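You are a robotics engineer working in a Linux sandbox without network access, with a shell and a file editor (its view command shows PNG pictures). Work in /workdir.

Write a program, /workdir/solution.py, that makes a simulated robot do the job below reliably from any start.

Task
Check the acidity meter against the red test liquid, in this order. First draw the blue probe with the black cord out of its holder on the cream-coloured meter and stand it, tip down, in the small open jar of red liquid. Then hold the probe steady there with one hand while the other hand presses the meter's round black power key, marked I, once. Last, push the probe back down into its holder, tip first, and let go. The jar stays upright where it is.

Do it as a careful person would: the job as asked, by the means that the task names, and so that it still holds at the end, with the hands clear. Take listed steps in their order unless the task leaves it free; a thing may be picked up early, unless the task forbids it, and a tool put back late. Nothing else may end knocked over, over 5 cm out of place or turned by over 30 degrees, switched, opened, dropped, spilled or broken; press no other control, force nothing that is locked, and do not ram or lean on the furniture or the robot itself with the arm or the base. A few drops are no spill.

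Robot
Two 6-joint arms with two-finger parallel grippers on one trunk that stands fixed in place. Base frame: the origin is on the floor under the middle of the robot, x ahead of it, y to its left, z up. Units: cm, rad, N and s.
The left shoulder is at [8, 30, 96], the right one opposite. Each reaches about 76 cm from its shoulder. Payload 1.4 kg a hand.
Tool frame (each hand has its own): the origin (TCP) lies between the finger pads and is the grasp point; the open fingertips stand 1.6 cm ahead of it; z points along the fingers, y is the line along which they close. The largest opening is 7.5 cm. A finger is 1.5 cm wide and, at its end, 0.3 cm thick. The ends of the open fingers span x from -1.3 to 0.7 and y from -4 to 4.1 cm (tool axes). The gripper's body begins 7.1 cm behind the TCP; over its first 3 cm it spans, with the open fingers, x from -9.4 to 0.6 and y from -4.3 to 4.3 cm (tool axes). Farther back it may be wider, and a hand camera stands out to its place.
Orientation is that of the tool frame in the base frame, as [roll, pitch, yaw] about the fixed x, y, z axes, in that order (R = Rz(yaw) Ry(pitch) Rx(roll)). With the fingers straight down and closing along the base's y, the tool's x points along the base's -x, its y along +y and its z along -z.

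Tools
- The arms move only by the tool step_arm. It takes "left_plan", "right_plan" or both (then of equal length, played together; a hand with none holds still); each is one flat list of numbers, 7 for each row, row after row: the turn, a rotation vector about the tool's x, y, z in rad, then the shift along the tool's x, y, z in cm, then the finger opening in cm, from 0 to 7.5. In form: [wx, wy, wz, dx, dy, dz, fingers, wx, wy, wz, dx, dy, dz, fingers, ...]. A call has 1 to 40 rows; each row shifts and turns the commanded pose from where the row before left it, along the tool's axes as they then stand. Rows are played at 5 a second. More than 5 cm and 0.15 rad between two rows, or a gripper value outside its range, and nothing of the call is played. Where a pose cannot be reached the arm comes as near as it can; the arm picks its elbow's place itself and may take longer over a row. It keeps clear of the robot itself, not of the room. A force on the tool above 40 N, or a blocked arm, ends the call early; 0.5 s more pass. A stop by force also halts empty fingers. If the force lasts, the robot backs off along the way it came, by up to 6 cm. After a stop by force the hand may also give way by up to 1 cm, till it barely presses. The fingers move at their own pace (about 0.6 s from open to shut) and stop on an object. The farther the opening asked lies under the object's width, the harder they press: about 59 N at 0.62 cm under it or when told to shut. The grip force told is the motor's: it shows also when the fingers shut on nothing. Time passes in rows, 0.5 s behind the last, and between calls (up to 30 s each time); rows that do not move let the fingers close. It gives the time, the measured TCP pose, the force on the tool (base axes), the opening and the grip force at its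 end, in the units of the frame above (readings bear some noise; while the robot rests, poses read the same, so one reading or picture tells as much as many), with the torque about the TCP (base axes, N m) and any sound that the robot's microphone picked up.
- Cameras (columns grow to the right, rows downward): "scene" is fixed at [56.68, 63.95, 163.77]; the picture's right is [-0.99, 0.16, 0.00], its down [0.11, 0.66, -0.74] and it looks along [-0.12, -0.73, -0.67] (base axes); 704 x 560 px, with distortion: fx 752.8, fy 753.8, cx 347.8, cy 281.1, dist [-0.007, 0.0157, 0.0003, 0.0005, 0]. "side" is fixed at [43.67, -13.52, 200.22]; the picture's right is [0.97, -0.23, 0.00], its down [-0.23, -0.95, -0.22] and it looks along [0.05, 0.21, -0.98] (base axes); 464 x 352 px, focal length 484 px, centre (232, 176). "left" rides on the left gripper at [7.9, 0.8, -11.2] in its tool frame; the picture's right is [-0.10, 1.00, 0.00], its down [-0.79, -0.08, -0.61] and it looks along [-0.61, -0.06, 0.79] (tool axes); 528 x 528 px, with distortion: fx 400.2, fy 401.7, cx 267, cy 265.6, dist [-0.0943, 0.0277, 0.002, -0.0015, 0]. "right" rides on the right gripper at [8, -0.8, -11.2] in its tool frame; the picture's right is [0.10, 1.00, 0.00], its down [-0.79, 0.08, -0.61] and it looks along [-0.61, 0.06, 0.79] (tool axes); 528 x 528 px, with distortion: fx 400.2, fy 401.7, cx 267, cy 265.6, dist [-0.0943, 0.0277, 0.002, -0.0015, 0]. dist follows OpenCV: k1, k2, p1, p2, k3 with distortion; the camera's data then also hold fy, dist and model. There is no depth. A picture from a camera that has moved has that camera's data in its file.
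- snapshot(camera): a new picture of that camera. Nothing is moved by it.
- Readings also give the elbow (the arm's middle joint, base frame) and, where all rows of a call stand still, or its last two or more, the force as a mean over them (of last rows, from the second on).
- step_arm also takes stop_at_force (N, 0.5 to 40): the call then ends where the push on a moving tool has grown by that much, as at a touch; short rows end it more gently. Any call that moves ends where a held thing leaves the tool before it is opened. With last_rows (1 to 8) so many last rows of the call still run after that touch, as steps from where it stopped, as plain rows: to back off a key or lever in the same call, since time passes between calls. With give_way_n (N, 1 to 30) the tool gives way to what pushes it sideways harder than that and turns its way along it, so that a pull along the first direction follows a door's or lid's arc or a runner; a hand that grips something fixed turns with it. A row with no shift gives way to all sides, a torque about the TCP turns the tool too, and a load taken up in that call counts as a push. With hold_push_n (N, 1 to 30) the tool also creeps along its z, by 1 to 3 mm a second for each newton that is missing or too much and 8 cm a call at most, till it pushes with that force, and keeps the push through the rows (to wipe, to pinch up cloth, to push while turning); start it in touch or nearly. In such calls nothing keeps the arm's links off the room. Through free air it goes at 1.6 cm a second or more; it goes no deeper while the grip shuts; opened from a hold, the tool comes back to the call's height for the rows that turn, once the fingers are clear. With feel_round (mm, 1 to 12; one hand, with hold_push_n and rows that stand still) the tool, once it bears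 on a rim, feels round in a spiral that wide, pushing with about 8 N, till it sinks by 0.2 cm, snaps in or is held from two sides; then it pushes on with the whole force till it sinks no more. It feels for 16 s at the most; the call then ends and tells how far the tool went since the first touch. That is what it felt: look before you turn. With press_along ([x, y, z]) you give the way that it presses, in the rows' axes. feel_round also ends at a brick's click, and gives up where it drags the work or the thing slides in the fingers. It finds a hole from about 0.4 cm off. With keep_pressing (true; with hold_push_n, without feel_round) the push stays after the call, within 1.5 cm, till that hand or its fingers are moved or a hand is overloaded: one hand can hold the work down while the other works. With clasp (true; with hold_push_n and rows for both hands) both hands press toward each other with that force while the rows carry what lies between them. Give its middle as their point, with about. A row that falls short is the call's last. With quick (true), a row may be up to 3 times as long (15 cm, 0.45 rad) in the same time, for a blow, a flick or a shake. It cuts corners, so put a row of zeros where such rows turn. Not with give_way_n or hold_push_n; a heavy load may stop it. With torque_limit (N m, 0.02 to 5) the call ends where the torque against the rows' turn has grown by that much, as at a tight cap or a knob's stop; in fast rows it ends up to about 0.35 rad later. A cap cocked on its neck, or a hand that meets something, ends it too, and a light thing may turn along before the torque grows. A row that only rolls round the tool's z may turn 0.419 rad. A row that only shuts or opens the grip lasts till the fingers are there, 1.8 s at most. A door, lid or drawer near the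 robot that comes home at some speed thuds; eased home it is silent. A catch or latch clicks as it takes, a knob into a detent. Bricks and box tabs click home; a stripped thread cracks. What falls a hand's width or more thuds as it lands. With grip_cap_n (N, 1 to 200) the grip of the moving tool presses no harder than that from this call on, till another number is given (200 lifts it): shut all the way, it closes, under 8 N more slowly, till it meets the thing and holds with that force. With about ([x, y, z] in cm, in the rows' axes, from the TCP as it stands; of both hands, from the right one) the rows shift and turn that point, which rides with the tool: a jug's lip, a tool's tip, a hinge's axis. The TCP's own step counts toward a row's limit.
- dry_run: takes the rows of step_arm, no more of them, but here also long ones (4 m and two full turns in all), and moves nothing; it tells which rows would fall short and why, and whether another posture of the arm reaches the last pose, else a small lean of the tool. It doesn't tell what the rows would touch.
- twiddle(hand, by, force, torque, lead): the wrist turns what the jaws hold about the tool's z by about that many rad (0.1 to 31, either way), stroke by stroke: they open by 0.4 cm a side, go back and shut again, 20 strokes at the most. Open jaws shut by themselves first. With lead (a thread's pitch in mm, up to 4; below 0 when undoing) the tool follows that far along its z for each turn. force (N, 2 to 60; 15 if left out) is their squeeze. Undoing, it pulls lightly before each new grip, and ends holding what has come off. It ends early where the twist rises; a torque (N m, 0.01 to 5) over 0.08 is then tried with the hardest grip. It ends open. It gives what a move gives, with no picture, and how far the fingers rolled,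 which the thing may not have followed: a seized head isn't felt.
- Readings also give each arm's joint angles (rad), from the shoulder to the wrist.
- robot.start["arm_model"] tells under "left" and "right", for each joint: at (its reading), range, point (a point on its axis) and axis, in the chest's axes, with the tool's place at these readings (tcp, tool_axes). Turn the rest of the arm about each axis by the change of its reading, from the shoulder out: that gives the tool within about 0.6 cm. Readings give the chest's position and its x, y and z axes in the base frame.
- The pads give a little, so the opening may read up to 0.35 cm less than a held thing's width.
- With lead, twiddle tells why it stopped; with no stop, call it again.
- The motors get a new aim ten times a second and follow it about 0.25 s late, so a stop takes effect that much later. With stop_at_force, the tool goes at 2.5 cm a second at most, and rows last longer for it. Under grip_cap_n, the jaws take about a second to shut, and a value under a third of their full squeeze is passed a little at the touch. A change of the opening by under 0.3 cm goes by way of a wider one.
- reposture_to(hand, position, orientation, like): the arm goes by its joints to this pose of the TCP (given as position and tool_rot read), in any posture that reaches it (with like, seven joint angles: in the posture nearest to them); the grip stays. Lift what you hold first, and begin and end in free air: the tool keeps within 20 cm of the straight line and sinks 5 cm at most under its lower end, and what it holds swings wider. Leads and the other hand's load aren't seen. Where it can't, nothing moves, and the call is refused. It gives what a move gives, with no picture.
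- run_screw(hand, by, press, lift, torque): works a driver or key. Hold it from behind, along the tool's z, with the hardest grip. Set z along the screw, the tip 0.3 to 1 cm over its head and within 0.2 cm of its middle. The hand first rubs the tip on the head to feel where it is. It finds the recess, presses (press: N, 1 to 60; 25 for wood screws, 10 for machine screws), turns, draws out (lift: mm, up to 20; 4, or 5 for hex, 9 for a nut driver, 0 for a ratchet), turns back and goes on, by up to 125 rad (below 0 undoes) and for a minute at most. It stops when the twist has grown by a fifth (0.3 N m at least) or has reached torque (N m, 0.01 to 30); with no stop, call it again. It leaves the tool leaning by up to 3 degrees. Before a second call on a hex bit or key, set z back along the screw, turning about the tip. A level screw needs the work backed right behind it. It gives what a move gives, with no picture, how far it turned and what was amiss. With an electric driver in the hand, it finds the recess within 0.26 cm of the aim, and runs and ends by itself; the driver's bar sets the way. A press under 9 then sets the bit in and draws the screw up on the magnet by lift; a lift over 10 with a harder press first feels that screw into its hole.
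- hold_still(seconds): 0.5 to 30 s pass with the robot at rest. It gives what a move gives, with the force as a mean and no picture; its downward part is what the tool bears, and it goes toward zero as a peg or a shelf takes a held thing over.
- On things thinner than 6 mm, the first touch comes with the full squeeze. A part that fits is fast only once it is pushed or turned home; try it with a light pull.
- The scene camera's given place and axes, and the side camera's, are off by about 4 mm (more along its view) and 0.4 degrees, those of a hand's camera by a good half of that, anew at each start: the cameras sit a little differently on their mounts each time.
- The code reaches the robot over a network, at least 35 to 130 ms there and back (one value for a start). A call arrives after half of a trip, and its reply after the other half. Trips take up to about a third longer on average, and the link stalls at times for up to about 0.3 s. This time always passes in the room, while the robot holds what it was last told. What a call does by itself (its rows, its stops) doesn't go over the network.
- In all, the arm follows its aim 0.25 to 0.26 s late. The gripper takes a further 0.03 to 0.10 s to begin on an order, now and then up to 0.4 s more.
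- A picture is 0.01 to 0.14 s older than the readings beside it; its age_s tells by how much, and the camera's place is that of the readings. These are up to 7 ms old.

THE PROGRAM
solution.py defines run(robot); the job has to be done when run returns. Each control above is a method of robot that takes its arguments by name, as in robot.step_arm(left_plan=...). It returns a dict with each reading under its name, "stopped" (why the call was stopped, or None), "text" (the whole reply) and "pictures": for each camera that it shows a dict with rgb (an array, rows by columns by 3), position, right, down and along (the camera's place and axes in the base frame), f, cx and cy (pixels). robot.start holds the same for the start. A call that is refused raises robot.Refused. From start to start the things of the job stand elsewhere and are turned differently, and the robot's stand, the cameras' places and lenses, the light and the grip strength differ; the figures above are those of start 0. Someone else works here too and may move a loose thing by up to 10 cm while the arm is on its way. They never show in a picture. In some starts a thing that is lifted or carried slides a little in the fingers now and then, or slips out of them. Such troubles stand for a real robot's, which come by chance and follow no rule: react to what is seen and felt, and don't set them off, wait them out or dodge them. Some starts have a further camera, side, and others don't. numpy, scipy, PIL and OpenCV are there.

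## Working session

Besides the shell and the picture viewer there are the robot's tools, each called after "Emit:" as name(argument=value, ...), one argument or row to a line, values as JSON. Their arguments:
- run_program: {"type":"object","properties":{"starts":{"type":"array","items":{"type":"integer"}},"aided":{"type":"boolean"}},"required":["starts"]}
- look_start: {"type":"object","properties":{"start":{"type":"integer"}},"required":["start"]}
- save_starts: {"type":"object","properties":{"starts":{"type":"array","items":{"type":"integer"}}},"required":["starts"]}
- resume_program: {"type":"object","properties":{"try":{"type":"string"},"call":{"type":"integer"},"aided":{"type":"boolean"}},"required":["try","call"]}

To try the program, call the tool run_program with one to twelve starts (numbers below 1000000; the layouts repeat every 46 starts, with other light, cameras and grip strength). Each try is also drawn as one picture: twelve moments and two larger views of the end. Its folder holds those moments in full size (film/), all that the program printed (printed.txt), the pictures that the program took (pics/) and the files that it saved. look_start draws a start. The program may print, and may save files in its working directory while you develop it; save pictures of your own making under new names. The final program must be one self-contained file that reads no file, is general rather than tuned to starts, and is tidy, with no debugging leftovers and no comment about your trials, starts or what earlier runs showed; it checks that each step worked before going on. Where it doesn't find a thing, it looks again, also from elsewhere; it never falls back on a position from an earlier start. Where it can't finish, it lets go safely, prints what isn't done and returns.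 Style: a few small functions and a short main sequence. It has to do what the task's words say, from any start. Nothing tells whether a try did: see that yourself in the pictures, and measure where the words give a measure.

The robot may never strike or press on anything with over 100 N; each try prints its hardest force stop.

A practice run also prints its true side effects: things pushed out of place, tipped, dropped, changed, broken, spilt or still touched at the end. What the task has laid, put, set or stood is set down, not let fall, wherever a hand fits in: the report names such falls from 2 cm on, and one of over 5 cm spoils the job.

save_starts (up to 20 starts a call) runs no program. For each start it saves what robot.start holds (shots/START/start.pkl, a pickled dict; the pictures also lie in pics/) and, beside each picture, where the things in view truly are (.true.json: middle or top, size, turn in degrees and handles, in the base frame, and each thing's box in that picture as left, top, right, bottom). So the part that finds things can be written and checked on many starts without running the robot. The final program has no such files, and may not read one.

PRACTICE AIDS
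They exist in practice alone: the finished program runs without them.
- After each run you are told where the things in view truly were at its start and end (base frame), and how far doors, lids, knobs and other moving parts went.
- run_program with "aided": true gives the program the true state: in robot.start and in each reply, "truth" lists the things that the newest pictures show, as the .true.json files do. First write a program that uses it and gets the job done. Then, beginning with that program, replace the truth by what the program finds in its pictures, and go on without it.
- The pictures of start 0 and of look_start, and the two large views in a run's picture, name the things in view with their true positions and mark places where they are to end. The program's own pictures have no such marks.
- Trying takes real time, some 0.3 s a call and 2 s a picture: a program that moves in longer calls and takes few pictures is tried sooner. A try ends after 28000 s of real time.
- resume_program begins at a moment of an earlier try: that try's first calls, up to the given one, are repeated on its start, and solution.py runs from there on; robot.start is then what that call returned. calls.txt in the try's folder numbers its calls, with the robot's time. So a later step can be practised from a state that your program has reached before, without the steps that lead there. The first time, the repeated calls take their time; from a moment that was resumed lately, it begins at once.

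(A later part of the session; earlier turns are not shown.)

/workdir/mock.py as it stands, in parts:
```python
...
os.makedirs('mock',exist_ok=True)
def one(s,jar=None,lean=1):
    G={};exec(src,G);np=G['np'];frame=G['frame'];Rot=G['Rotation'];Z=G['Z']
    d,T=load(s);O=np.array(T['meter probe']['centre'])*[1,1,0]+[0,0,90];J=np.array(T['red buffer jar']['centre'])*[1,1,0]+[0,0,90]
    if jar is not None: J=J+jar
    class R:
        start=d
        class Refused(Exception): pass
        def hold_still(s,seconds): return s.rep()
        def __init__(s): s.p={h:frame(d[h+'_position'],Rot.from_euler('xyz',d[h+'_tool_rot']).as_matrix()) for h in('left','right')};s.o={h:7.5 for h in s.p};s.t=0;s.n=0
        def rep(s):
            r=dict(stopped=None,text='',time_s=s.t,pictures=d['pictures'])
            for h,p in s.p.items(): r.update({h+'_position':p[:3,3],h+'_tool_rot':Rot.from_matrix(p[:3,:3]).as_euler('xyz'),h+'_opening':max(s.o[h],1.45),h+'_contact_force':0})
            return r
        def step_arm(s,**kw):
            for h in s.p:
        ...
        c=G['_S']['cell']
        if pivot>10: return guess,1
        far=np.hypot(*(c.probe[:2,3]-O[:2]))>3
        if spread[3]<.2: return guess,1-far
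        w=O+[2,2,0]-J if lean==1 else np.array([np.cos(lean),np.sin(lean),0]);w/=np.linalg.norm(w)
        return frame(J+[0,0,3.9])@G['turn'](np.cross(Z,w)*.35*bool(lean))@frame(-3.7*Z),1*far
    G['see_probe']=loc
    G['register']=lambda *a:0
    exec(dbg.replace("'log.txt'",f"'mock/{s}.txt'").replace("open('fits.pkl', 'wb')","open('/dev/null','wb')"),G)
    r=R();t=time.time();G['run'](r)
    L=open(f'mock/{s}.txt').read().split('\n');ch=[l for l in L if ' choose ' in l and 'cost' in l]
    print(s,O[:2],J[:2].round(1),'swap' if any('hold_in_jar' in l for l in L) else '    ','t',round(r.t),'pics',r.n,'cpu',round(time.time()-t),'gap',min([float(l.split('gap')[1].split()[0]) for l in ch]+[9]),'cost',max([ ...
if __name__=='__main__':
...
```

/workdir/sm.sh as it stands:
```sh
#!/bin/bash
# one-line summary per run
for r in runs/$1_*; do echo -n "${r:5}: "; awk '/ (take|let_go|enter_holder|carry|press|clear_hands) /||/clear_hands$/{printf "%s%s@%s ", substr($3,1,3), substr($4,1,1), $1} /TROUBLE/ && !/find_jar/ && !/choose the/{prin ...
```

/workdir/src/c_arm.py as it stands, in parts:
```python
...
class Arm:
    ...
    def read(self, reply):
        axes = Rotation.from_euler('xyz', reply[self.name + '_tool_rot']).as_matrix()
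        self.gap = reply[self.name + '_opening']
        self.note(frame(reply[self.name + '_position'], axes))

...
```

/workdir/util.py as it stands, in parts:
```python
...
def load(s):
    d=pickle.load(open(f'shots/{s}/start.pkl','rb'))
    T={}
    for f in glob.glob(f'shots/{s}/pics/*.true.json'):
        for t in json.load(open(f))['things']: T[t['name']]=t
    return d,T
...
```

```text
truly, at the end (base frame, cm): meter probe middle [78.4, -2.2, 98.5], turned -133.0 degrees; red buffer jar middle [44.7, 12.9, 93.7], turned -92.0 degrees; meter power key middle [74.5, -7.4, 93.4], slid to -0.0 (shut 0.0, open 0.2); probe holder top [78.3, -2.2, 90.9], turned -88.0 degrees; tube clamp lever middle [47.4, -58.5, 101.0], turned to -0.0 degrees (shut 0.0, open 70.0); pump direction switch middle [51.3, -59.5, 103.9], turned to 0.0 degrees (shut -25.0, open 25.0); pump inlet tube middle [46.5, -57.2, 93.3]; tube connector middle [44.7, -57.9, 90.7], turned -52.0 degrees; white screw cap middle [55.0, 50.0, 97.1], turned -90.0 degrees; yellow screw cap middle [57.0, 40.0, 97.1], turned -90.0 degrees; pump track shoe middle [48.4, -64.5, 99.5], slid to -0.0 (shut 0.0, open 0.6); sample jar middle [55.0, 50.0, 93.7], turned -90.0 degrees; pump rotor middle [48.7, -64.4, 96.2], turned to 0.0 degrees (shut 0.0, open 360.0); yellow buffer jar middle [57.0, 40.0, 93.7], turned -90.0 degrees; flow cell middle [50.1, -69.7, 114.3], turned -90.0 degrees; green test lead middle [63.6, -46.7, 109.5]
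truly, parts that move: meter power key slides from 0 (shut) to 2 (open) mm: -0 at the start, -0 to 0.7 on the way, -0 at the end; current knob turns from 0 (shut) to 270 (open) degrees: 0 at the start, 0 to 0 on the way, 0 at the end; output key slides from 0 (shut) to 2 (open) mm: -0 at the start, -0 to -0 on the way, -0 at the end; supply power switch turns from -12 (shut) to 12 (open) degrees: -12 at the start, -12 to -12 on the way, -12 at the end; counter zero key slides from 0 (shut) to 2 (open) mm: -0 at the start, -0 to -0 on the way, -0 at the end; calibration key slides from 0 (shut) to 2 (open) mm: -0 at the start, -0 to -0 on the way, -0 at the end; dial turns from 0 (shut) to 355 (open) degrees: 0 at the start, 0 to 0 on the way, 0 at the end; tube clamp lever turns from 0 (shut) to 70 (open) degrees: -0 at the start, -0 to -0 on the way, -0 at the end
no side
cleared 230

start 1042: the program ran to its end; ended at 261 s after 135 calls; force stops 0; side effects: none; picture: runs/034_start1042/film.png
truly, at the start (base frame, cm): meter probe middle [68.5, -12.4, 98.5], turned -90.0 degrees; red buffer jar middle [49.5, 4.2, 93.7], turned 26.0 degrees; meter power key middle [64.5, -17.5, 93.4], slid to -0.0 (shut 0.0, open 0.2); probe holder top [68.5, -12.4, 90.9], turned -90.0 degrees; yellow screw cap middle [47.0, 30.0, 97.1], turned -90.0 degrees; white screw cap middle [45.0, 40.0, 97.1], turned -90.0 degrees; yellow buffer jar middle [47.0, 30.0, 93.7], turned -90.0 degrees; sample jar middle [45.0, 40.0, 93.7], turned -90.0 degrees; red screw cap middle [42.0, 9.0, 90.7], turned -90.0 degrees; thumb nut middle [59.5, 20.0, 93.3], turned -90.0 degrees; green test lead middle [53.6, -56.7, 109.5]; bench scale tare button middle [61.1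, 37.6, 91.9], slid to -0.0 (shut 0.0, open 0.2); peristaltic pump middle [46.4, -72.0, 98.2], turned -73.0 degrees; thumb nut middle [59.5, 12.0, 93.3], turned -90.0 degrees; salt-crusted titanium electrode middle [62.7, 28.8, 90.0], turned -98.0 degrees; tube fitting middle [63.5, 21.0, 91.2], turned -90.0 degrees
truly, at the end (base frame, cm): meter probe middle [68.5, -12.4, 98.5], turned -87.0 degrees; red buffer jar middle [49.5, 4.2, 93.7], turned 26.0 degrees; meter power key middle [64.5, -17.5, 93.4], slid to -0.0 (shut 0.0, open 0.2); probe holder top [68.4, -12.3, 90.9], turned -89.0 degrees; white screw cap middle [45.0, 40.0, 97.1], turned -90.0 degrees; sample jar middle [45.0, 40.0, 93.7], turned -90.0 degrees; yellow screw cap middle [47.0, 30.0, 97.1], turned -90.0 degrees; yellow buffer jar middle [47.0, 30.0, 93.7], turned -90.0 degrees; tube clamp lever middle [37.4, -68.5, 101.0], turned to -0.0 degrees (shut 0.0, open 70.0); green test lead middle [53.6, -56.7, 109.5]; pump direction switch middle [41.3, -69.5, 103.9], turned to 0.0 degrees (shut -25.0, open 25.0); pump inlet tube middle [36.5, -67.2, 93.3]; tube connector middle [34.7, -67.9, 90.7], turned -52.0 degrees; counter zero key middle [60.0, -44.2, 98.3], slid to -0.0 (shut 0.0, open 0.2); green banana plug middle [62.7, -40.2, 102.5], turned -90.0 degrees; green crocodile clip middle [43.8, -75.4, 118.7], turned -90.0 degrees
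truly, parts that move: meter power key slides from 0 (shut) to 2 (open) mm: -0 at the start, -0 to 0.6 on the way, -0 at the end; bench scale tare button slides from 0 (shut) to 2 (open) mm: -0 at the start, -0 to -0 on the way, -0 at the end; counter zero key slides from 0 (shut) to 2 (open) mm: -0 at the start, -0 to -0 on the way, -0 at the end; pump speed knob turns from 0 (shut) to 270 (open) degrees: 135 at the start, 135 to 135 on the way, 135 at the end; current knob turns from 0 (shut) to 270 (open) degrees: 0 at the start, 0 to 0 on the way, 0 at the end; output key slides from 0 (shut) to 2 (open) mm: -0 at the start, -0 to -0 on the way, -0 at the end; supply power switch turns from -12 (shut) to 12 (open) degrees: -12 at the start, -12 to -12 on the way, -12 at the end; calibration key slides from 0 (shut) to 2 (open) mm: -0 at the start, -0 to -0 on the way, -0 at the end
no side
cleared 135

start 1023: the program ran to its end; ended at 383 s after 194 calls; force stops 0; side effects: none; picture: runs/034_start1023/film.png
truly, at the start (base frame, cm): meter probe middle [73.5, -7.4, 98.5], turned -90.0 degrees; red buffer jar middle [60.1, -2.9, 93.7], turned -131.0 degrees; meter power key middle [69.5, -12.5, 93.4], slid to -0.0 (shut 0.0, open 0.2); probe holder top [73.5, -7.4, 90.9], turned -90.0 degrees; yellow buffer jar middle [52.0, 35.0, 93.7], turned -90.0 degrees; red screw cap middle [47.0, 14.0, 90.7], turned -90.0 degrees; yellow screw cap middle [52.0, 35.0, 97.1], turned -90.0 degrees; sample jar middle [50.0, 45.0, 93.7], turned -90.0 degrees; white screw cap middle [50.0, 45.0, 97.1], turned -90.0 degrees; supply power switch middle [64.8, -28.8, 93.5], turned to -12.0 degrees (shut -12.0, open 12.0); thumb nut middle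 [64.5, 25.0, 93.3], turned -90.0 degrees; current knob middle [64.1, -38.0, 93.6], turned to 0.0 degrees (shut 0.0, open 270.0); thumb nut middle [64.5, 17.0, 93.3], turned -90.0 degrees; bench scale tare button middle [66.1, 42.6, 91.9], slid to -0.0 (shut 0.0, open 0.2); salt-crusted titanium electrode middle [67.7, 33.8, 90.0], turned -98.0 degrees; stained titanium electrode middle [66.6, 21.0, 92.2], turned -90.0 degrees
truly, at the end (base frame, cm): meter probe middle [73.4, -7.3, 98.5], turned -107.0 degrees; red buffer jar middle [60.1, -2.9, 93.7], turned -131.0 degrees; meter power key middle [69.5, -12.5, 93.4], slid to -0.0 (shut 0.0, open 0.2); probe holder top [73.5, -7.4, 90.9], turned -90.0 degrees; white screw cap middle [50.0, 45.0, 97.1], turned -90.0 degrees; tube clamp lever middle [42.4, -63.5, 101.0], turned to -0.0 degrees (shut 0.0, open 70.0); yellow screw cap middle [52.0, 35.0, 97.1], turned -90.0 degrees; sample jar middle [50.0, 45.0, 93.7], turned -90.0 degrees; pump direction switch middle [46.3, -64.5, 103.9], turned to 0.0 degrees (shut -25.0, open 25.0); pump inlet tube middle [41.5, -62.2, 93.3]; yellow buffer jar middle [52.0, 35.0, 93.7], turned -90.0 degrees; tube connector middle [39.7, -62.9, 90.7], turned -52.0 degrees; green test lead middle [58.6, -51.7, 109.5]; pump track shoe middle [43.4, -69.5, 99.5], slid to -0.0 (shut 0.0, open 0.6); green crocodile clip middle [48.8, -70.4, 118.7], turned -90.0 degrees; pump rotor middle [43.7, -69.4, 96.2], turned to 0.0 degrees (shut 0.0, open 360.0)
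truly, parts that move: meter power key slides from 0 (shut) to 2 (open) mm: -0 at the start, -0 to 0.6 on the way, -0 at the end; supply power switch turns from -12 (shut) to 12 (open) degrees: -12 at the start, -12 to -12 on the way, -12 at the end; current knob turns from 0 (shut) to 270 (open) degrees: 0 at the start, 0 to 0 on the way, 0 at the end; bench scale tare button slides from 0 (shut) to 2 (open) mm: -0 at the start, -0 to -0 on the way, -0 at the end; calibration key slides from 0 (shut) to 2 (open) mm: -0 at the start, -0 to -0 on the way, -0 at the end; output key slides from 0 (shut) to 2 (open) mm: -0 at the start, -0 to -0 on the way, -0 at the end; counter zero key slides from 0 (shut) to 2 (open) mm: -0 at the start, -0 to -0 on the way, -0 at the end; dial turns from 0 (shut) to 355 (open) degrees: 0 at the start, 0 to 0 on the way, -0 at the end
no side
cleared 194

start 1025: the program ran to its end; ended at 294 s after 162 calls; force stops 0; side effects: none; picture: runs/034_start1025/film.png
truly, at the start (base frame, cm): meter probe middle [68.5, 7.6, 98.5], turned -90.0 degrees; red buffer jar middle [37.4, 21.4, 93.7], turned -136.0 degrees; meter power key middle [64.5, 2.5, 93.4], slid to -0.0 (shut 0.0, open 0.2); probe holder top [68.5, 7.6, 90.9], turned -90.0 degrees; pump inlet tube middle [36.5, -47.2, 93.3]; red screw cap middle [42.0, 29.0, 90.7], turned -90.0 degrees; tube connector middle [34.7, -47.9, 90.7], turned -52.0 degrees; pump track shoe middle [38.4, -54.5, 99.5], slid to -0.0 (shut 0.0, open 0.6); pump rotor middle [38.7, -54.4, 96.2], turned to 0.0 degrees (shut 0.0, open 360.0); feed tube middle [32.4, -62.0, 94.7]; pump speed knob middle [43.8, -56.6, 104.1], turned to 135.0 degrees (shut 0.0, open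 270.0); flow cell middle [40.1, -59.7, 114.3], turned -90.0 degrees; peristaltic pump middle [46.4, -52.0, 98.2], turned -73.0 degrees; yellow screw cap middle [47.0, 50.0, 97.1], turned -90.0 degrees; green crocodile clip middle [43.8, -55.4, 118.7], turned -90.0 degrees; yellow buffer jar middle [47.0, 50.0, 93.7], turned -90.0 degrees
truly, at the end (base frame, cm): meter probe middle [68.3, 7.5, 98.5], turned -83.0 degrees; red buffer jar middle [37.4, 21.4, 93.7], turned -136.0 degrees; meter power key middle [64.5, 2.5, 93.4], slid to -0.0 (shut 0.0, open 0.2); probe holder top [68.5, 7.6, 90.9], turned -90.0 degrees; tube clamp lever middle [37.4, -48.5, 101.0], turned to -0.0 degrees (shut 0.0, open 70.0); pump direction switch middle [41.3, -49.5, 103.9], turned to 0.0 degrees (shut -25.0, open 25.0); green crocodile clip middle [43.8, -55.4, 118.7], turned -90.0 degrees; pump track shoe middle [38.4, -54.5, 99.5], slid to -0.0 (shut 0.0, open 0.6); pump inlet tube middle [36.5, -47.2, 93.3]; flow cell middle [40.1, -59.7, 114.3], turned -90.0 degrees; tube connector middle [34.7, -47.9, 90.7], turned -52.0 degrees; pump rotor middle [38.7, -54.4, 96.2], turned to 0.0 degrees (shut 0.0, open 360.0); pump speed knob middle [43.8, -56.6, 104.1], turned to 135.0 degrees (shut 0.0, open 270.0); cell feed line middle [39.4, -61.7, 102.2]; yellow screw cap middle [47.0, 50.0, 97.1], turned -90.0 degrees; green test lead middle [53.6, -36.7, 109.5]
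truly, parts that move: meter power key slides from 0 (shut) to 2 (open) mm: -0 at the start, -0 to 0.6 on the way, -0 at the end; pump track shoe slides from 0 (shut) to 6 (open) mm: -0 at the start, -0 to -0 on the way, -0 at the end; pump rotor turns from 0 (shut) to 360 (open) degrees: 0 at the start, 0 to 0 on the way, 0 at the end; pump speed knob turns from 0 (shut) to 270 (open) degrees: 135 at the start, 135 to 135 on the way, 135 at the end; calibration key slides from 0 (shut) to 2 (open) mm: -0 at the start, -0 to -0 on the way, -0 at the end; dial turns from 0 (shut) to 355 (open) degrees: 0 at the start, 0 to 0 on the way, 0 at the end; supply power switch turns from -12 (shut) to 12 (open) degrees: -12 at the start, -12 to -12 on the way, -12 at the end; output key slides from 0 (shut) to 2 (open) mm: -0 at the start, -0 to -0 on the way, -0 at the end
cleared 162

start 1027: the program ran to its end; ended at 276 s after 172 calls; force stops 0; side effects: none; picture: runs/034_start1027/film.png
truly, at the start (base frame, cm): meter probe middle [68.5, -12.4, 98.5], turned -90.0 degrees; red buffer jar middle [40.0, -13.8, 93.7], turned 42.0 degrees; meter power key middle [64.5, -17.5, 93.4], slid to -0.0 (shut 0.0, open 0.2); probe holder top [68.5, -12.4, 90.9], turned -90.0 degrees; yellow screw cap middle [47.0, 30.0, 97.1], turned -90.0 degrees; white screw cap middle [45.0, 40.0, 97.1], turned -90.0 degrees; yellow buffer jar middle [47.0, 30.0, 93.7], turned -90.0 degrees; sample jar middle [45.0, 40.0, 93.7], turned -90.0 degrees; tube clamp lever middle [37.4, -68.5, 101.0], turned to -0.0 degrees (shut 0.0, open 70.0); pump inlet tube middle [36.5, -67.2, 93.3]; red screw cap middle [42.0, 9.0, 90.7], turned -90.0 degrees; green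 test lead middle [53.6, -56.7, 109.5]; thumb nut middle [59.5, 20.0, 93.3], turned -90.0 degrees; bench scale tare button middle [61.1, 37.6, 91.9], slid to -0.0 (shut 0.0, open 0.2); peristaltic pump middle [46.4, -72.0, 98.2], turned -73.0 degrees; thumb nut middle [59.5, 12.0, 93.3], turned -90.0 degrees
truly, at the end (base frame, cm): meter probe middle [68.5, -12.2, 98.5], turned -90.0 degrees; red buffer jar middle [40.0, -13.8, 93.7], turned 42.0 degrees; meter power key middle [64.5, -17.5, 93.4], slid to -0.0 (shut 0.0, open 0.2); probe holder top [68.4, -12.3, 90.9], turned -89.0 degrees; white screw cap middle [45.0, 40.0, 97.1], turned -90.0 degrees; sample jar middle [45.0, 40.0, 93.7], turned -90.0 degrees; yellow screw cap middle [47.0, 30.0, 97.1], turned -90.0 degrees; yellow buffer jar middle [47.0, 30.0, 93.7], turned -90.0 degrees; green test lead middle [53.6, -56.7, 109.5]; tube clamp lever middle [37.4, -68.5, 101.0], turned to -0.0 degrees (shut 0.0, open 70.0); pump direction switch middle [41.3, -69.5, 103.9], turned to 0.0 degrees (shut -25.0, open 25.0); pump inlet tube middle [36.5, -67.2, 93.3]; tube connector middle [34.7, -67.9, 90.7], turned -52.0 degrees; counter zero key middle [60.0, -44.2, 98.3], slid to -0.0 (shut 0.0, open 0.2); green banana plug middle [62.7, -40.2, 102.5], turned -90.0 degrees; current knob middle [59.1, -43.0, 93.6], turned to 0.0 degrees (shut 0.0, open 270.0)
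truly, parts that move: meter power key slides from 0 (shut) to 2 (open) mm: -0 at the start, -0 to 0.6 on the way, -0 at the end; tube clamp lever turns from 0 (shut) to 70 (open) degrees: -0 at the start, -0 to -0 on the way, -0 at the end; bench scale tare button slides from 0 (shut) to 2 (open) mm: -0 at the start, -0 to -0 on the way, -0 at the end; counter zero key slides from 0 (shut) to 2 (open) mm: -0 at the start, -0 to -0 on the way, -0 at the end; current knob turns from 0 (shut) to 270 (open) degrees: 0 at the start, 0 to 0 on the way, 0 at the end; output key slides from 0 (shut) to 2 (open) mm: -0 at the start, -0 to -0 on the way, -0 at the end; supply power switch turns from -12 (shut) to 12 (open) degrees: -12 at the start, -12 to -12 on the way, -12 at the end; calibration key slides from 0 (shut) to 2 (open) mm: -0 at the start, -0 to -0 on the way, -0 at the end
cleared 172

start 1028: the program ran to its end; ended at 411 s after 207 calls; force stops 0; side effects: none; picture: runs/034_start1028/film.png
truly, at the start (base frame, cm): meter probe middle [73.5, -7.4, 98.5], turned -90.0 degrees; red buffer jar middle [42.7, -8.9, 93.7], turned -56.0 degrees; meter power key middle [69.5, -12.5, 93.4], slid to -0.0 (shut 0.0, open 0.2); probe holder top [73.5, -7.4, 90.9], turned -90.0 degrees; yellow buffer jar middle [52.0, 35.0, 93.7], turned -90.0 degrees; red screw cap middle [47.0, 14.0, 90.7], turned -90.0 degrees; yellow screw cap middle [52.0, 35.0, 97.1], turned -90.0 degrees; sample jar middle [50.0, 45.0, 93.7], turned -90.0 degrees; white screw cap middle [50.0, 45.0, 97.1], turned -90.0 degrees; thumb nut middle [64.5, 25.0, 93.3], turned -90.0 degrees; supply power switch middle [64.8, -28.8, 93.5], turned to -12.0 degrees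 (shut -12.0, open 12.0); current knob middle [64.1, -38.0, 93.6], turned to 0.0 degrees (shut 0.0, open 270.0); output key middle [65.0, -32.4, 93.6], slid to -0.0 (shut 0.0, open 0.2); thumb nut middle [64.5, 17.0, 93.3], turned -90.0 degrees; counter zero key middle [65.0, -39.2, 98.3], slid to -0.0 (shut 0.0, open 0.2); tube clamp lever middle [42.4, -63.5, 101.0], turned to -0.0 degrees (shut 0.0, open 70.0)
truly, at the end (base frame, cm): meter probe middle [73.5, -7.6, 98.5], turned -89.0 degrees; red buffer jar middle [42.7, -8.9, 93.7], turned -56.0 degrees; meter power key middle [69.5, -12.5, 93.4], slid to -0.0 (shut 0.0, open 0.2); probe holder top [73.5, -7.4, 90.9], turned -90.0 degrees; white screw cap middle [50.0, 45.0, 97.1], turned -90.0 degrees; tube clamp lever middle [42.4, -63.5, 101.0], turned to -0.0 degrees (shut 0.0, open 70.0); yellow screw cap middle [52.0, 35.0, 97.1], turned -90.0 degrees; sample jar middle [50.0, 45.0, 93.7], turned -90.0 degrees; pump direction switch middle [46.3, -64.5, 103.9], turned to 0.0 degrees (shut -25.0, open 25.0); pump inlet tube middle [41.5, -62.2, 93.3]; yellow buffer jar middle [52.0, 35.0, 93.7], turned -90.0 degrees; tube connector middle [39.7, -62.9, 90.7], turned -52.0 degrees; green test lead middle [58.6, -51.7, 109.5]; pump track shoe middle [43.4, -69.5, 99.5], slid to -0.0 (shut 0.0, open 0.6); green crocodile clip middle [48.8, -70.4, 118.7], turned -90.0 degrees; pump rotor middle [43.7, -69.4, 96.2], turned to 0.0 degrees (shut 0.0, open 360.0)
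truly, parts that move: meter power key slides from 0 (shut) to 2 (open) mm: -0 at the start, -0 to 0.6 on the way, -0 at the end; supply power switch turns from -12 (shut) to 12 (open) degrees: -12 at the start, -12 to -12 on the way, -12 at the end; current knob turns from 0 (shut) to 270 (open) degrees: 0 at the start, 0 to 0 on the way, 0 at the end; output key slides from 0 (shut) to 2 (open) mm: -0 at the start, -0 to -0 on the way, -0 at the end; counter zero key slides from 0 (shut) to 2 (open) mm: -0 at the start, -0 to -0 on the way, -0 at the end; tube clamp lever turns from 0 (shut) to 70 (open) degrees: -0 at the start, -0 to -0 on the way, -0 at the end; calibration key slides from 0 (shut) to 2 (open) mm: -0 at the start, -0 to -0 on the way, -0 at the end; pump speed knob turns from 0 (shut) to 270 (open) degrees: 135 at the start, 135 to 135 on the way, 135 at the end
no side
cleared 207

start 1030: the program ran to its end; ended at 270 s after 168 calls; force stops 0; side effects: none; picture: runs/034_start1030/film.png
truly, at the start (base frame, cm): meter probe middle [68.5, -12.4, 98.5], turned -90.0 degrees; red buffer jar middle [45.6, -16.8, 93.7], turned -116.0 degrees; meter power key middle [64.5, -17.5, 93.4], slid to -0.0 (shut 0.0, open 0.2); probe holder top [68.5, -12.4, 90.9], turned -90.0 degrees; yellow screw cap middle [47.0, 30.0, 97.1], turned -90.0 degrees; white screw cap middle [45.0, 40.0, 97.1], turned -90.0 degrees; yellow buffer jar middle [47.0, 30.0, 93.7], turned -90.0 degrees; sample jar middle [45.0, 40.0, 93.7], turned -90.0 degrees; red screw cap middle [42.0, 9.0, 90.7], turned -90.0 degrees; green test lead middle [53.6, -56.7, 109.5]; thumb nut middle [59.5, 20.0, 93.3], turned -90.0 degrees; bench scale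 tare button middle [61.1, 37.6, 91.9], slid to -0.0 (shut 0.0, open 0.2); peristaltic pump middle [46.4, -72.0, 98.2], turned -73.0 degrees; thumb nut middle [59.5, 12.0, 93.3], turned -90.0 degrees; salt-crusted titanium electrode middle [62.7, 28.8, 90.0], turned -98.0 degrees; tube fitting middle [63.5, 21.0, 91.2], turned -90.0 degrees
truly, at the end (base frame, cm): meter probe middle [68.5, -12.3, 98.5], turned -96.0 degrees; red buffer jar middle [45.6, -16.8, 93.7], turned -115.0 degrees; meter power key middle [64.5, -17.4, 93.4], slid to -0.0 (shut 0.0, open 0.2); probe holder top [68.5, -12.3, 90.9], turned -90.0 degrees; white screw cap middle [45.0, 40.0, 97.1], turned -90.0 degrees; sample jar middle [45.0, 40.0, 93.7], turned -90.0 degrees; yellow screw cap middle [47.0, 30.0, 97.1], turned -90.0 degrees; yellow buffer jar middle [47.0, 30.0, 93.7], turned -90.0 degrees; tube clamp lever middle [37.4, -68.5, 101.0], turned to -0.0 degrees (shut 0.0, open 70.0); green test lead middle [53.6, -56.7, 109.5]; pump direction switch middle [41.3, -69.5, 103.9], turned to 0.0 degrees (shut -25.0, open 25.0); pump inlet tube middle [36.5, -67.2, 93.3]; tube connector middle [34.7, -67.9, 90.7], turned -52.0 degrees; counter zero key middle [60.0, -44.2, 98.3], slid to -0.0 (shut 0.0, open 0.2); green banana plug middle [62.7, -40.2, 102.5], turned -90.0 degrees; current knob middle [59.1, -43.0, 93.6], turned to 0.0 degrees (shut 0.0, open 270.0)
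truly, parts that move: meter power key slides from 0 (shut) to 2 (open) mm: -0 at the start, -0 to 0.6 on the way, -0 at the end; bench scale tare button slides from 0 (shut) to 2 (open) mm: -0 at the start, -0 to -0 on the way, -0 at the end; current knob turns from 0 (shut) to 270 (open) degrees: 0 at the start, 0 to 0 on the way, 0 at the end; output key slides from 0 (shut) to 2 (open) mm: -0 at the start, -0 to -0 on the way, -0 at the end; supply power switch turns from -12 (shut) to 12 (open) degrees: -12 at the start, -12 to -12 on the way, -12 at the end; calibration key slides from 0 (shut) to 2 (open) mm: -0 at the start, -0 to -0 on the way, -0 at the end; dial turns from 0 (shut) to 355 (open) degrees: 0 at the start, 0 to 0 on the way, -0 at the end; tube clamp lever turns from 0 (shut) to 70 (open) degrees: -0 at the start, -0 to -0 on the way, -0 at the end
cleared 168

start 1032: the program ran to its end; ended at 276 s after 137 calls; force stops 0; side effects: none; picture: runs/034_start1032/film.png
truly, at the start (base frame, cm): meter probe middle [68.5, -2.4, 98.5], turned -90.0 degrees; red buffer jar middle [43.9, -3.7, 93.7], turned -119.0 degrees; meter power key middle [64.5, -7.5, 93.4], slid to -0.0 (shut 0.0, open 0.2); probe holder top [68.5, -2.4, 90.9], turned -90.0 degrees; tube clamp lever middle [37.4, -58.5, 101.0], turned to -0.0 degrees (shut 0.0, open 70.0); yellow screw cap middle [47.0, 40.0, 97.1], turned -90.0 degrees; red screw cap middle [42.0, 19.0, 90.7], turned -90.0 degrees; tube connector middle [34.7, -57.9, 90.7], turned -52.0 degrees; yellow buffer jar middle [47.0, 40.0, 93.7], turned -90.0 degrees; pump direction switch middle [41.3, -59.5, 103.9], turned to 0.0 degrees (shut -25.0, open 25.0); pump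 rotor middle [38.7, -64.4, 96.2], turned to 0.0 degrees (shut 0.0, open 360.0); white screw cap middle [45.0, 50.0, 97.1], turned -90.0 degrees; sample jar middle [45.0, 50.0, 93.7], turned -90.0 degrees; pump speed knob middle [43.8, -66.6, 104.1], turned to 135.0 degrees (shut 0.0, open 270.0); peristaltic pump middle [46.4, -62.0, 98.2], turned -73.0 degrees; feed tube middle [32.4, -72.0, 94.7]
truly, at the end (base frame, cm): meter probe middle [68.4, -2.3, 98.5], turned -94.0 degrees; red buffer jar middle [43.9, -3.7, 93.7], turned -119.0 degrees; meter power key middle [64.5, -7.5, 93.4], slid to -0.0 (shut 0.0, open 0.2); probe holder top [68.5, -2.4, 90.9], turned -90.0 degrees; tube clamp lever middle [37.4, -58.5, 101.0], turned to -0.0 degrees (shut 0.0, open 70.0); pump direction switch middle [41.3, -59.5, 103.9], turned to 0.0 degrees (shut -25.0, open 25.0); yellow screw cap middle [47.0, 40.0, 97.1], turned -90.0 degrees; white screw cap middle [45.0, 50.0, 97.1], turned -90.0 degrees; pump inlet tube middle [36.5, -57.2, 93.3]; green test lead middle [53.6, -46.7, 109.5]; yellow buffer jar middle [47.0, 40.0, 93.7], turned -90.0 degrees; tube connector middle [34.7, -57.9, 90.7], turned -52.0 degrees; pump track shoe middle [38.4, -64.5, 99.5], slid to -0.0 (shut 0.0, open 0.6); pump rotor middle [38.7, -64.4, 96.2], turned to 0.0 degrees (shut 0.0, open 360.0); flow cell middle [40.1, -69.7, 114.3], turned -90.0 degrees; pump speed knob middle [43.8, -66.6, 104.1], turned to 135.0 degrees (shut 0.0, open 270.0)
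truly, parts that move: meter power key slides from 0 (shut) to 2 (open) mm: -0 at the start, -0 to 0.7 on the way, -0 at the end; tube clamp lever turns from 0 (shut) to 70 (open) degrees: -0 at the start, -0 to -0 on the way, -0 at the end; pump direction switch turns from -25 (shut) to 25 (open) degrees: 0 at the start, 0 to 0 on the way, 0 at the end; pump rotor turns from 0 (shut) to 360 (open) degrees: 0 at the start, 0 to 0 on the way, 0 at the end; pump speed knob turns from 0 (shut) to 270 (open) degrees: 135 at the start, 135 to 135 on the way, 135 at the end; calibration key slides from 0 (shut) to 2 (open) mm: -0 at the start, -0 to -0 on the way, -0 at the end; dial turns from 0 (shut) to 355 (open) degrees: 0 at the start, 0 to 0 on the way, 0 at the end; supply power switch turns from -12 (shut) to 12 (open) degrees: -12 at the start, -12 to -12 on the way, -12 at the end
no side
cleared 137

start 1034: the program ran to its end; ended at 283 s after 154 calls; force stops 0; side effects: none; picture: runs/034_start1034/film.png
truly, at the start (base frame, cm): meter probe middle [73.5, -2.4, 98.5], turned -90.0 degrees; red buffer jar middle [44.3, 5.5, 93.7], turned 125.0 degrees; meter power key middle [69.5, -7.5, 93.4], slid to -0.0 (shut 0.0, open 0.2); probe holder top [73.5, -2.4, 90.9], turned -90.0 degrees; red screw cap middle [47.0, 19.0, 90.7], turned -90.0 degrees; yellow buffer jar middle [52.0, 40.0, 93.7], turned -90.0 degrees; yellow screw cap middle [52.0, 40.0, 97.1], turned -90.0 degrees; sample jar middle [50.0, 50.0, 93.7], turned -90.0 degrees; white screw cap middle [50.0, 50.0, 97.1], turned -90.0 degrees; tube clamp lever middle [42.4, -58.5, 101.0], turned to -0.0 degrees (shut 0.0, open 70.0); current knob middle [64.1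, -33.0, 93.6], turned to 0.0 degrees (shut 0.0, open 270.0); thumb nut middle [64.5, 30.0, 93.3], turned -90.0 degrees; output key middle [65.0, -27.4, 93.6], slid to -0.0 (shut 0.0, open 0.2); supply power switch middle [64.8, -23.8, 93.5], turned to -12.0 degrees (shut -12.0, open 12.0); thumb nut middle [64.5, 22.0, 93.3], turned -90.0 degrees; counter zero key middle [65.0, -34.2, 98.3], slid to -0.0 (shut 0.0, open 0.2)
truly, at the end (base frame, cm): meter probe middle [73.5, -2.4, 98.5], turned -90.0 degrees; red buffer jar middle [44.3, 5.5, 93.7], turned 125.0 degrees; meter power key middle [69.5, -7.6, 93.4], slid to -0.0 (shut 0.0, open 0.2); probe holder top [73.4, -2.5, 90.9], turned -89.0 degrees; tube clamp lever middle [42.4, -58.5, 101.0], turned to -0.0 degrees (shut 0.0, open 70.0); pump inlet tube middle [41.5, -57.2, 93.3]; white screw cap middle [50.0, 50.0, 97.1], turned -90.0 degrees; yellow screw cap middle [52.0, 40.0, 97.1], turned -90.0 degrees; tube connector middle [39.7, -57.9, 90.7], turned -52.0 degrees; pump track shoe middle [43.4, -64.5, 99.5], slid to -0.0 (shut 0.0, open 0.6); sample jar middle [50.0, 50.0, 93.7], turned -90.0 degrees; yellow buffer jar middle [52.0, 40.0, 93.7], turned -90.0 degrees; green test lead middle [58.6, -46.7, 109.5]; green crocodile clip middle [48.8, -65.4, 118.7], turned -90.0 degrees; pump rotor middle [43.7, -64.4, 96.2], turned to 0.0 degrees (shut 0.0, open 360.0); flow cell middle [45.1, -69.7, 114.3], turned -90.0 degrees
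truly, parts that move: meter power key slides from 0 (shut) to 2 (open) mm: -0 at the start, -0 to 0.6 on the way, -0 at the end; tube clamp lever turns from 0 (shut) to 70 (open) degrees: -0 at the start, -0 to -0 on the way, -0 at the end; current knob turns from 0 (shut) to 270 (open) degrees: 0 at the start, 0 to 0 on the way, 0 at the end; output key slides from 0 (shut) to 2 (open) mm: -0 at the start, -0 to -0 on the way, -0 at the end; supply power switch turns from -12 (shut) to 12 (open) degrees: -12 at the start, -12 to -12 on the way, -12 at the end; counter zero key slides from 0 (shut) to 2 (open) mm: -0 at the start, -0 to -0 on the way, -0 at the end; pump speed knob turns from 0 (shut) to 270 (open) degrees: 135 at the start, 135 to 135 on the way, 135 at the end; calibration key slides from 0 (shut) to 2 (open) mm: -0 at the start, -0 to -0 on the way, -0 at the end
cleared 154
```

```bash
cd /workdir && ./sm.sh 034 && ls runs/034_start1015 runs/034_start1015/film
```

```text
034_start1015: takr@24 carr@45 letr@69 takl@75 prer@101 letl@139 takr@145 carr@175 entr@179 letr@218 cle@224 elbow 0 meter [-0.290.07-0.]3.5
034_start1017: takr@18 carr@38 letr@62 takl@67 prer@91 letl@125 takr@130 carr@155 entr@159 letr@186 cle@191 elbow 0 meter [-0.140.11-0.]1.6
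034_start1019: takr@24 carr@45 letr@74 takl@80 prer@108 letl@139 takr@145 carr@175 entr@178 letr@208 cle@214 elbow 0 meter [-0.010.090.]0.3
034_start1023: takr@18 carr@36 letr@60 takl@65 prer@86 letl@121 takr@126 carr@149 entr@152 letr@186 cle@191 elbow 0 meter 
034_start1025: takl@24 carl@45 prer@75 carl@113 entl@117 letl@152 cle@158 elbow 0 meter [-0.030.030.]0.8
034_start1027: takl@24 carl@46 prer@81 carl@123 entl@126 letl@161 cle@167 elbow 0 meter [-0.070.09-0.]0.7
034_start1028: takr@18 carr@36 letr@51 takl@56 prer@77 letl@113 takr@118 carr@139 entr@143 entr@176 letr@199 cle@204 elbow 0 meter 
034_start1030: takl@24 carl@45 prer@74 carl@122 entl@125 letl@157 cle@163 elbow 0 meter [-0.010.080.]0.0
034_start1032: takl@18 carl@36 prer@60 carl@95 entl@98 letl@129 cle@134 elbow 0 meter 
034_start1034: takl@24 carl@44 prer@71 carl@110 entl@114 letl@143 cle@149 elbow 0 meter [-0.09-0.07-0.]0.3
034_start1039: takr@18 carr@37 letr@71 takl@76 prer@101 letl@132 takr@137 letr@150 carr@175 entr@178 letr@221 cle@226 elbow 0 meter [-0.220.170.]2.0
034_start1042: takl@18 carl@35 prer@64 carl@95 entl@99 letl@126 cle@131 elbow 0 meter [-0.070.080.]0.5
runs/034_start1015:
calls.txt
film
film.png
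fits.pkl
log.txt
pics
printed.txt
solution.py

runs/034_start1015/film:
00_0s.png
01_20s.png
02_44s.png
03_82s.png
04_123s.png
05_152s.png
06_199s.png
07_259s.png
08_317s.png
09_353s.png
10_375s.png
11_403s.png
```

View /workdir/runs/034_start1017/film.png

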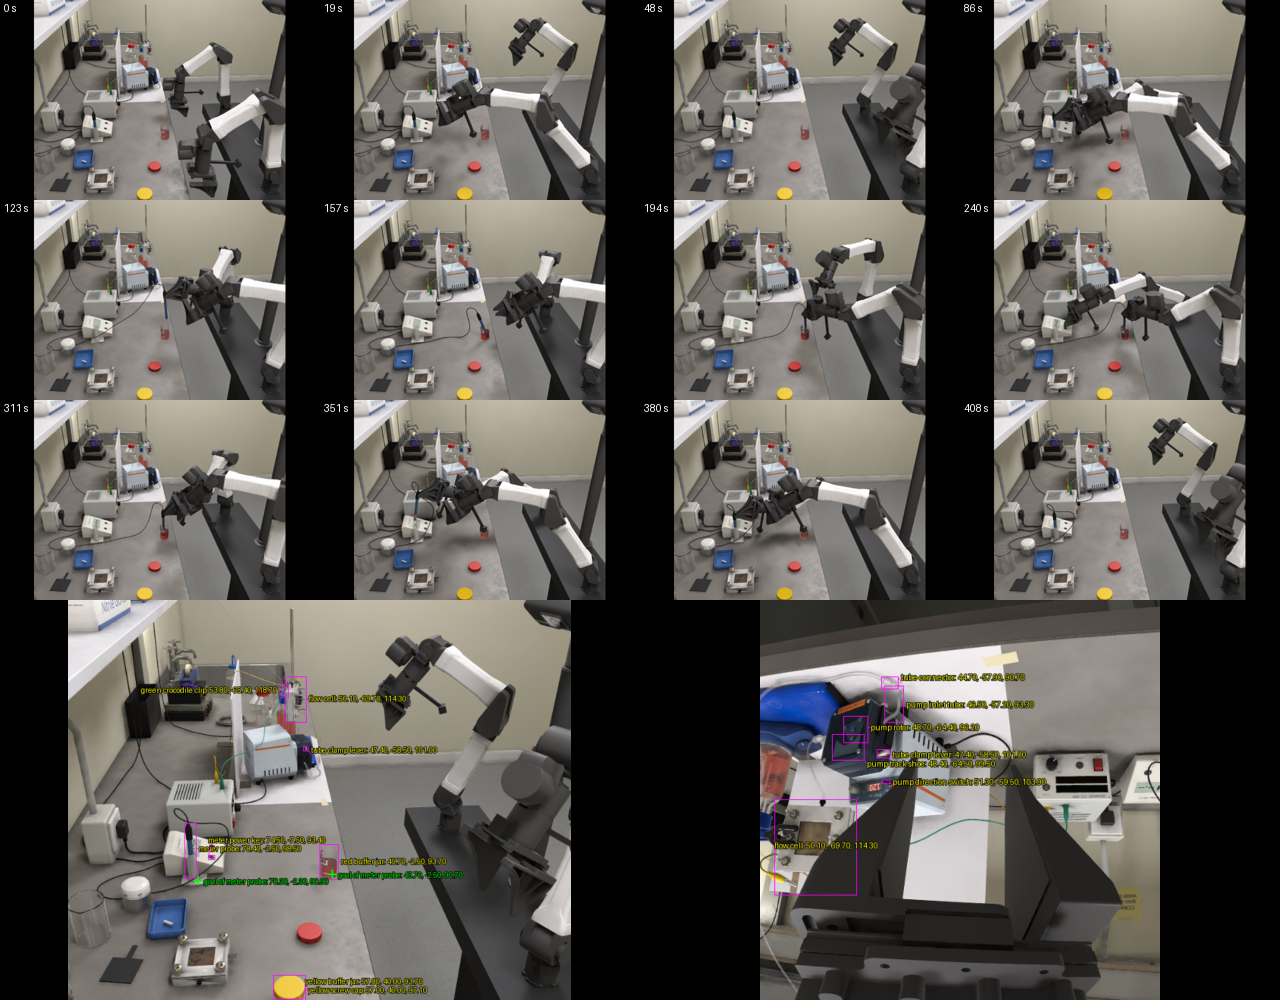

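```bash
cd /workdir && cat util.py | head -30 && python - <<'E'
from util import load
import numpy as np, collections
M=collections.defaultdict(list)
for s in range(46):
    d,T=load(s);O=np.array(T['meter probe']['centre'])[:2];J=np.array(T['red buffer jar']['centre'])[:2]
    M[tuple(O.round(1))].append((s,tuple((J-O).round(0).astype(int).tolist())))
for k in sorted(M): print([float(x) for x in k],M[k])
E
```

```text
import json,pickle,glob,numpy as np,cv2
def load(s):
    d=pickle.load(open(f'shots/{s}/start.pkl','rb'))
    T={}
    for f in glob.glob(f'shots/{s}/pics/*.true.json'):
        for t in json.load(open(f))['things']: T[t['name']]=t
    return d,T
def proj(c,P):
    P=np.atleast_2d(np.array(P,float))-np.array(c['position'])
    z=P@np.array(c['along']);x=P@np.array(c['right'])/z;y=P@np.array(c['down'])/z
    k1,k2,p1,p2,k3=c.get('dist',[0]*5)
    r=x*x+y*y;g=1+k1*r+k2*r*r+k3*r**3
    xd=x*g+2*p1*x*y+p2*(r+2*x*x);yd=y*g+p1*(r+2*y*y)+2*p2*x*y
    return np.c_[c['cx']+c['f']*xd,c['cy']+c.get('fy',c['f'])*yd]
def crop(c,P,r,sc):
    u,v=proj(c,P)[0]
    M=np.array([[sc,0,sc*(r-u)],[0,sc,sc*(r-v)]])
    return cv2.warpAffine(np.ascontiguousarray(c['rgb'][...,::-1]),M,(int(2*r*sc),int(2*r*sc)),flags=cv2.INTER_CUBIC)
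[68.5, -22.4] [(41, (-18, 12))]
[68.5, -12.4] [(2, (-22, 2)), (6, (-19, 21)), (15, (-28, -1)), (18, (-23, -4)), (30, (-19, 17)), (31, (-13, 17)), (43, (-14, 17))]
[68.5, -7.4] [(10, (-19, 7))]
[68.5, -2.4] [(0, (-16, 16)), (12, (-20, 5)), (14, (-15, -3)), (20, (-25, -1)), (21, (-14, 9)), (34, (-14, -3)), (36, (-26, 13)), (37, (-23, 6)), (39, (-21, 5))]
[68.5, 2.6] [(33, (-13, 13))]
[68.5, 7.6] [(1, (-20, 15)), (13, (-31, 14)), (19, (-14, 8)), (24, (-30, 7)), (28, (-24, -7)), (32, (-25, 3)), (38, (-20, 0)), (44, (-21, 0))]
[73.5, -7.4] [(4, (-13, 6)), (9, (-16, 10)), (11, (-13, 4)), (16, (-31, -2)), (23, (-29, 12)), (25, (-22, -4)), (29, (-33, 1)), (35, (-15, 0)), (40, (-33, 1)), (42, (-15, 15)), (45, (-23, 12))]
[73.5, -2.4] [(17, (-19, 6)), (22, (-29, 8)), (26, (-16, 18))]
[73.5, 2.6] [(8, (-30, -1))]
[78.5, -2.4] [(3, (-34, 8)), (5, (-33, 0)), (7, (-29, 9)), (27, (-34, 15))]
```

```bash
cd /workdir && export OMP_NUM_THREADS=1 OPENBLAS_NUM_THREADS=1 && python - <<'E'
s=open('mock.py').read()
s=s.replace("def one(s,jar=None,lean=1):","def one(s,jar=None,lean=1,at=None,tag=None):")
s=s.replace("    if jar is not None: J=J+jar\n","    if jar is not None: J=J+jar\n    if at is not None: O=np.array([at[0],at[1],90.]);J=O+[at[2],at[3],0]\n    s0=s;tag=s if tag is None else tag\n")
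s=s.replace("f\"'mock/{s}.txt'\"","f\"'mock/{tag}.txt'\"").replace("L=open(f'mock/{s}.txt')","L=open(f'mock/{tag}.txt')").replace("print(s,O[:2],J[:2].round(1)","print(tag,O[:2],(J-O)[:2].round(1)")
open('mock.py','w').write(s)
E
cat > sweep.py <<'E'
import sys,numpy as np
from mock import one
from multiprocessing import Pool
rng=np.random.default_rng(int(sys.argv[1]))
P=[(68.5,-22.4),(68.5,-17.4),(68.5,-12.4),(68.5,-7.4),(68.5,-2.4),(68.5,2.6),(68.5,7.6),(68.5,12.6),(73.5,-12.4),(73.5,-7.4),(73.5,-2.4),(73.5,2.6),(73.5,7.6),(78.5,-2.4),(78.5,-7.4),(78.5,2.6),(63.5,-2.4)]
jobs=[]
for k in range(int(sys.argv[2])):
    o=P[k%len(P)]
    while True:
        j=np.array([rng.uniform(-35,-12),rng.uniform(-8,22)])
        if np.hypot(*(j-(-26.5,21.4)))>6: break
    jobs.append((int(rng.integers(46)),None,float(rng.choice([1,1,rng.uniform(0.1,6.2)])),(*o,*j),f's{k}'))
with Pool(2) as p: p.starmap(one,jobs,1)
E
timeout 570 python sweep.py 1 85 > sweep1.txt 2>&1; grep -v "^no side" sweep1.txt | sed 's/cleared [0-9]* //g' | awk '{print}' | grep -v "\[\]$" ; grep -c "\[\]$" sweep1.txt
```

```text
Not done: the reading in the red liquid (the left arm has no room there).
s15 [78.5  2.6] [-14.4   4.7]      t 84 pics 33 cpu 10 gap 0.2 cost 148.1 [' choose the left arm has no room there ', ' choose the left arm has no room there ', ' choose the left arm has no room there ']
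Not done: putting the probe back (the right arm has no room there).
s48 [78.5 -7.4] [-34.2  -2.4] swap t 247 pics 80 cpu 10 gap 0.7 cost 25.7 [' choose the right arm has no room there ', ' choose the right arm has no room there ', ' choose the right arm has no room there ']
Not done: the reading in the red liquid (the right arm has no room there).
s53 [ 68.5 -12.4] [-13.4  -7.3] swap t 361 pics 116 cpu 10 gap 1.8 cost 5.1 [' choose the right arm has no room there ', ' choose the right arm has no room there ', ' choose the right arm has no room there ']
Not done: putting the probe back (the right arm has no room there).
s65 [78.5 -7.4] [-16.9  19.5] swap t 230 pics 80 cpu 10 gap 0.8 cost 25.7 [' choose the right arm has no room there ', ' choose the right arm has no room there ', ' choose the right arm has no room there ']
Not done: the reading in the red liquid (the right arm has no room there).
s83 [78.5  2.6] [-15.8  -6.4] swap t 372 pics 116 cpu 13 gap 0.4 cost 23.8 [' choose the right arm has no room there ', ' choose the right arm has no room there ', ' choose the right arm has no room there ', ' choose the right arm has no room there ']
80
```

```bash
cd /workdir && for t in s48 s53 s83 s15; do echo == $t; grep -v "steer\|follow" mock/$t.txt | grep -B7 -m1 "TROUBLE choose the" | cut -c1-170; done
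```

```text
== s48
 19    34    jar [-34.22  -2.4 ] None 
 19    34    watch right
 19    34        choose r [ 0.21 -0.1   8.12 -0.07  0.02] cost 1.3 gap 4.9 spare 3.9
 23    37    jar [-34.22  -2.4 ] None 
 24    43  measure
 24    43    fetch
 24    43      choose_carrier
 24    43        TROUBLE choose the left arm has no room there 
== s53
 58    97        choose l [0.01 0.09] cost 0.7 gap 3.0 spare 3.0
 58    97      settle_in_jar left
 65   106        jar [-13.41  -7.32] None 
 65   106        held [-0.13  0.   12.64] pitch -6 gap 1.45
 65   106    press_key right
 66   108        gap r 2.2
 66   108      hover right
 66   108        TROUBLE choose the right arm has no room there 
== s83
 19    33    watch right
 19    33        choose r [ 0.24 -0.12 10.49  0.01  0.02] cost 1.9 gap 5.3 spare 3.4
 23    37    jar [-15.84  -6.45] None 
 24    43  measure
 24    43    fetch
 24    43      choose_carrier
 24    43          choose l [ 0.01  0.09 -0.39  0.27  0.28] cost 23.8 gap 1.1 spare 0.1
 24    43        TROUBLE choose the right arm has no room there 
== s15
 24    43          choose l [-0.24  0.16 -0.45 -0.31 -1.19] cost 140.2 gap 0.3 spare -0.9
 24    43          choose r [-0.01  0.12 -0.45  1.1   0.26] cost 148.1 gap 0.5 spare -0.9
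 24    43      take left
 24    43        watch right
 24    43            choose r [ 0.24 -0.18  9.67 -0.02  0.13] cost 2.4 gap 5.1 spare 1.6
 28    49        jar [-14.42   4.68] None 
 29    50          gap l 4.5
 29    50        TROUBLE choose the left arm has no room there 
```

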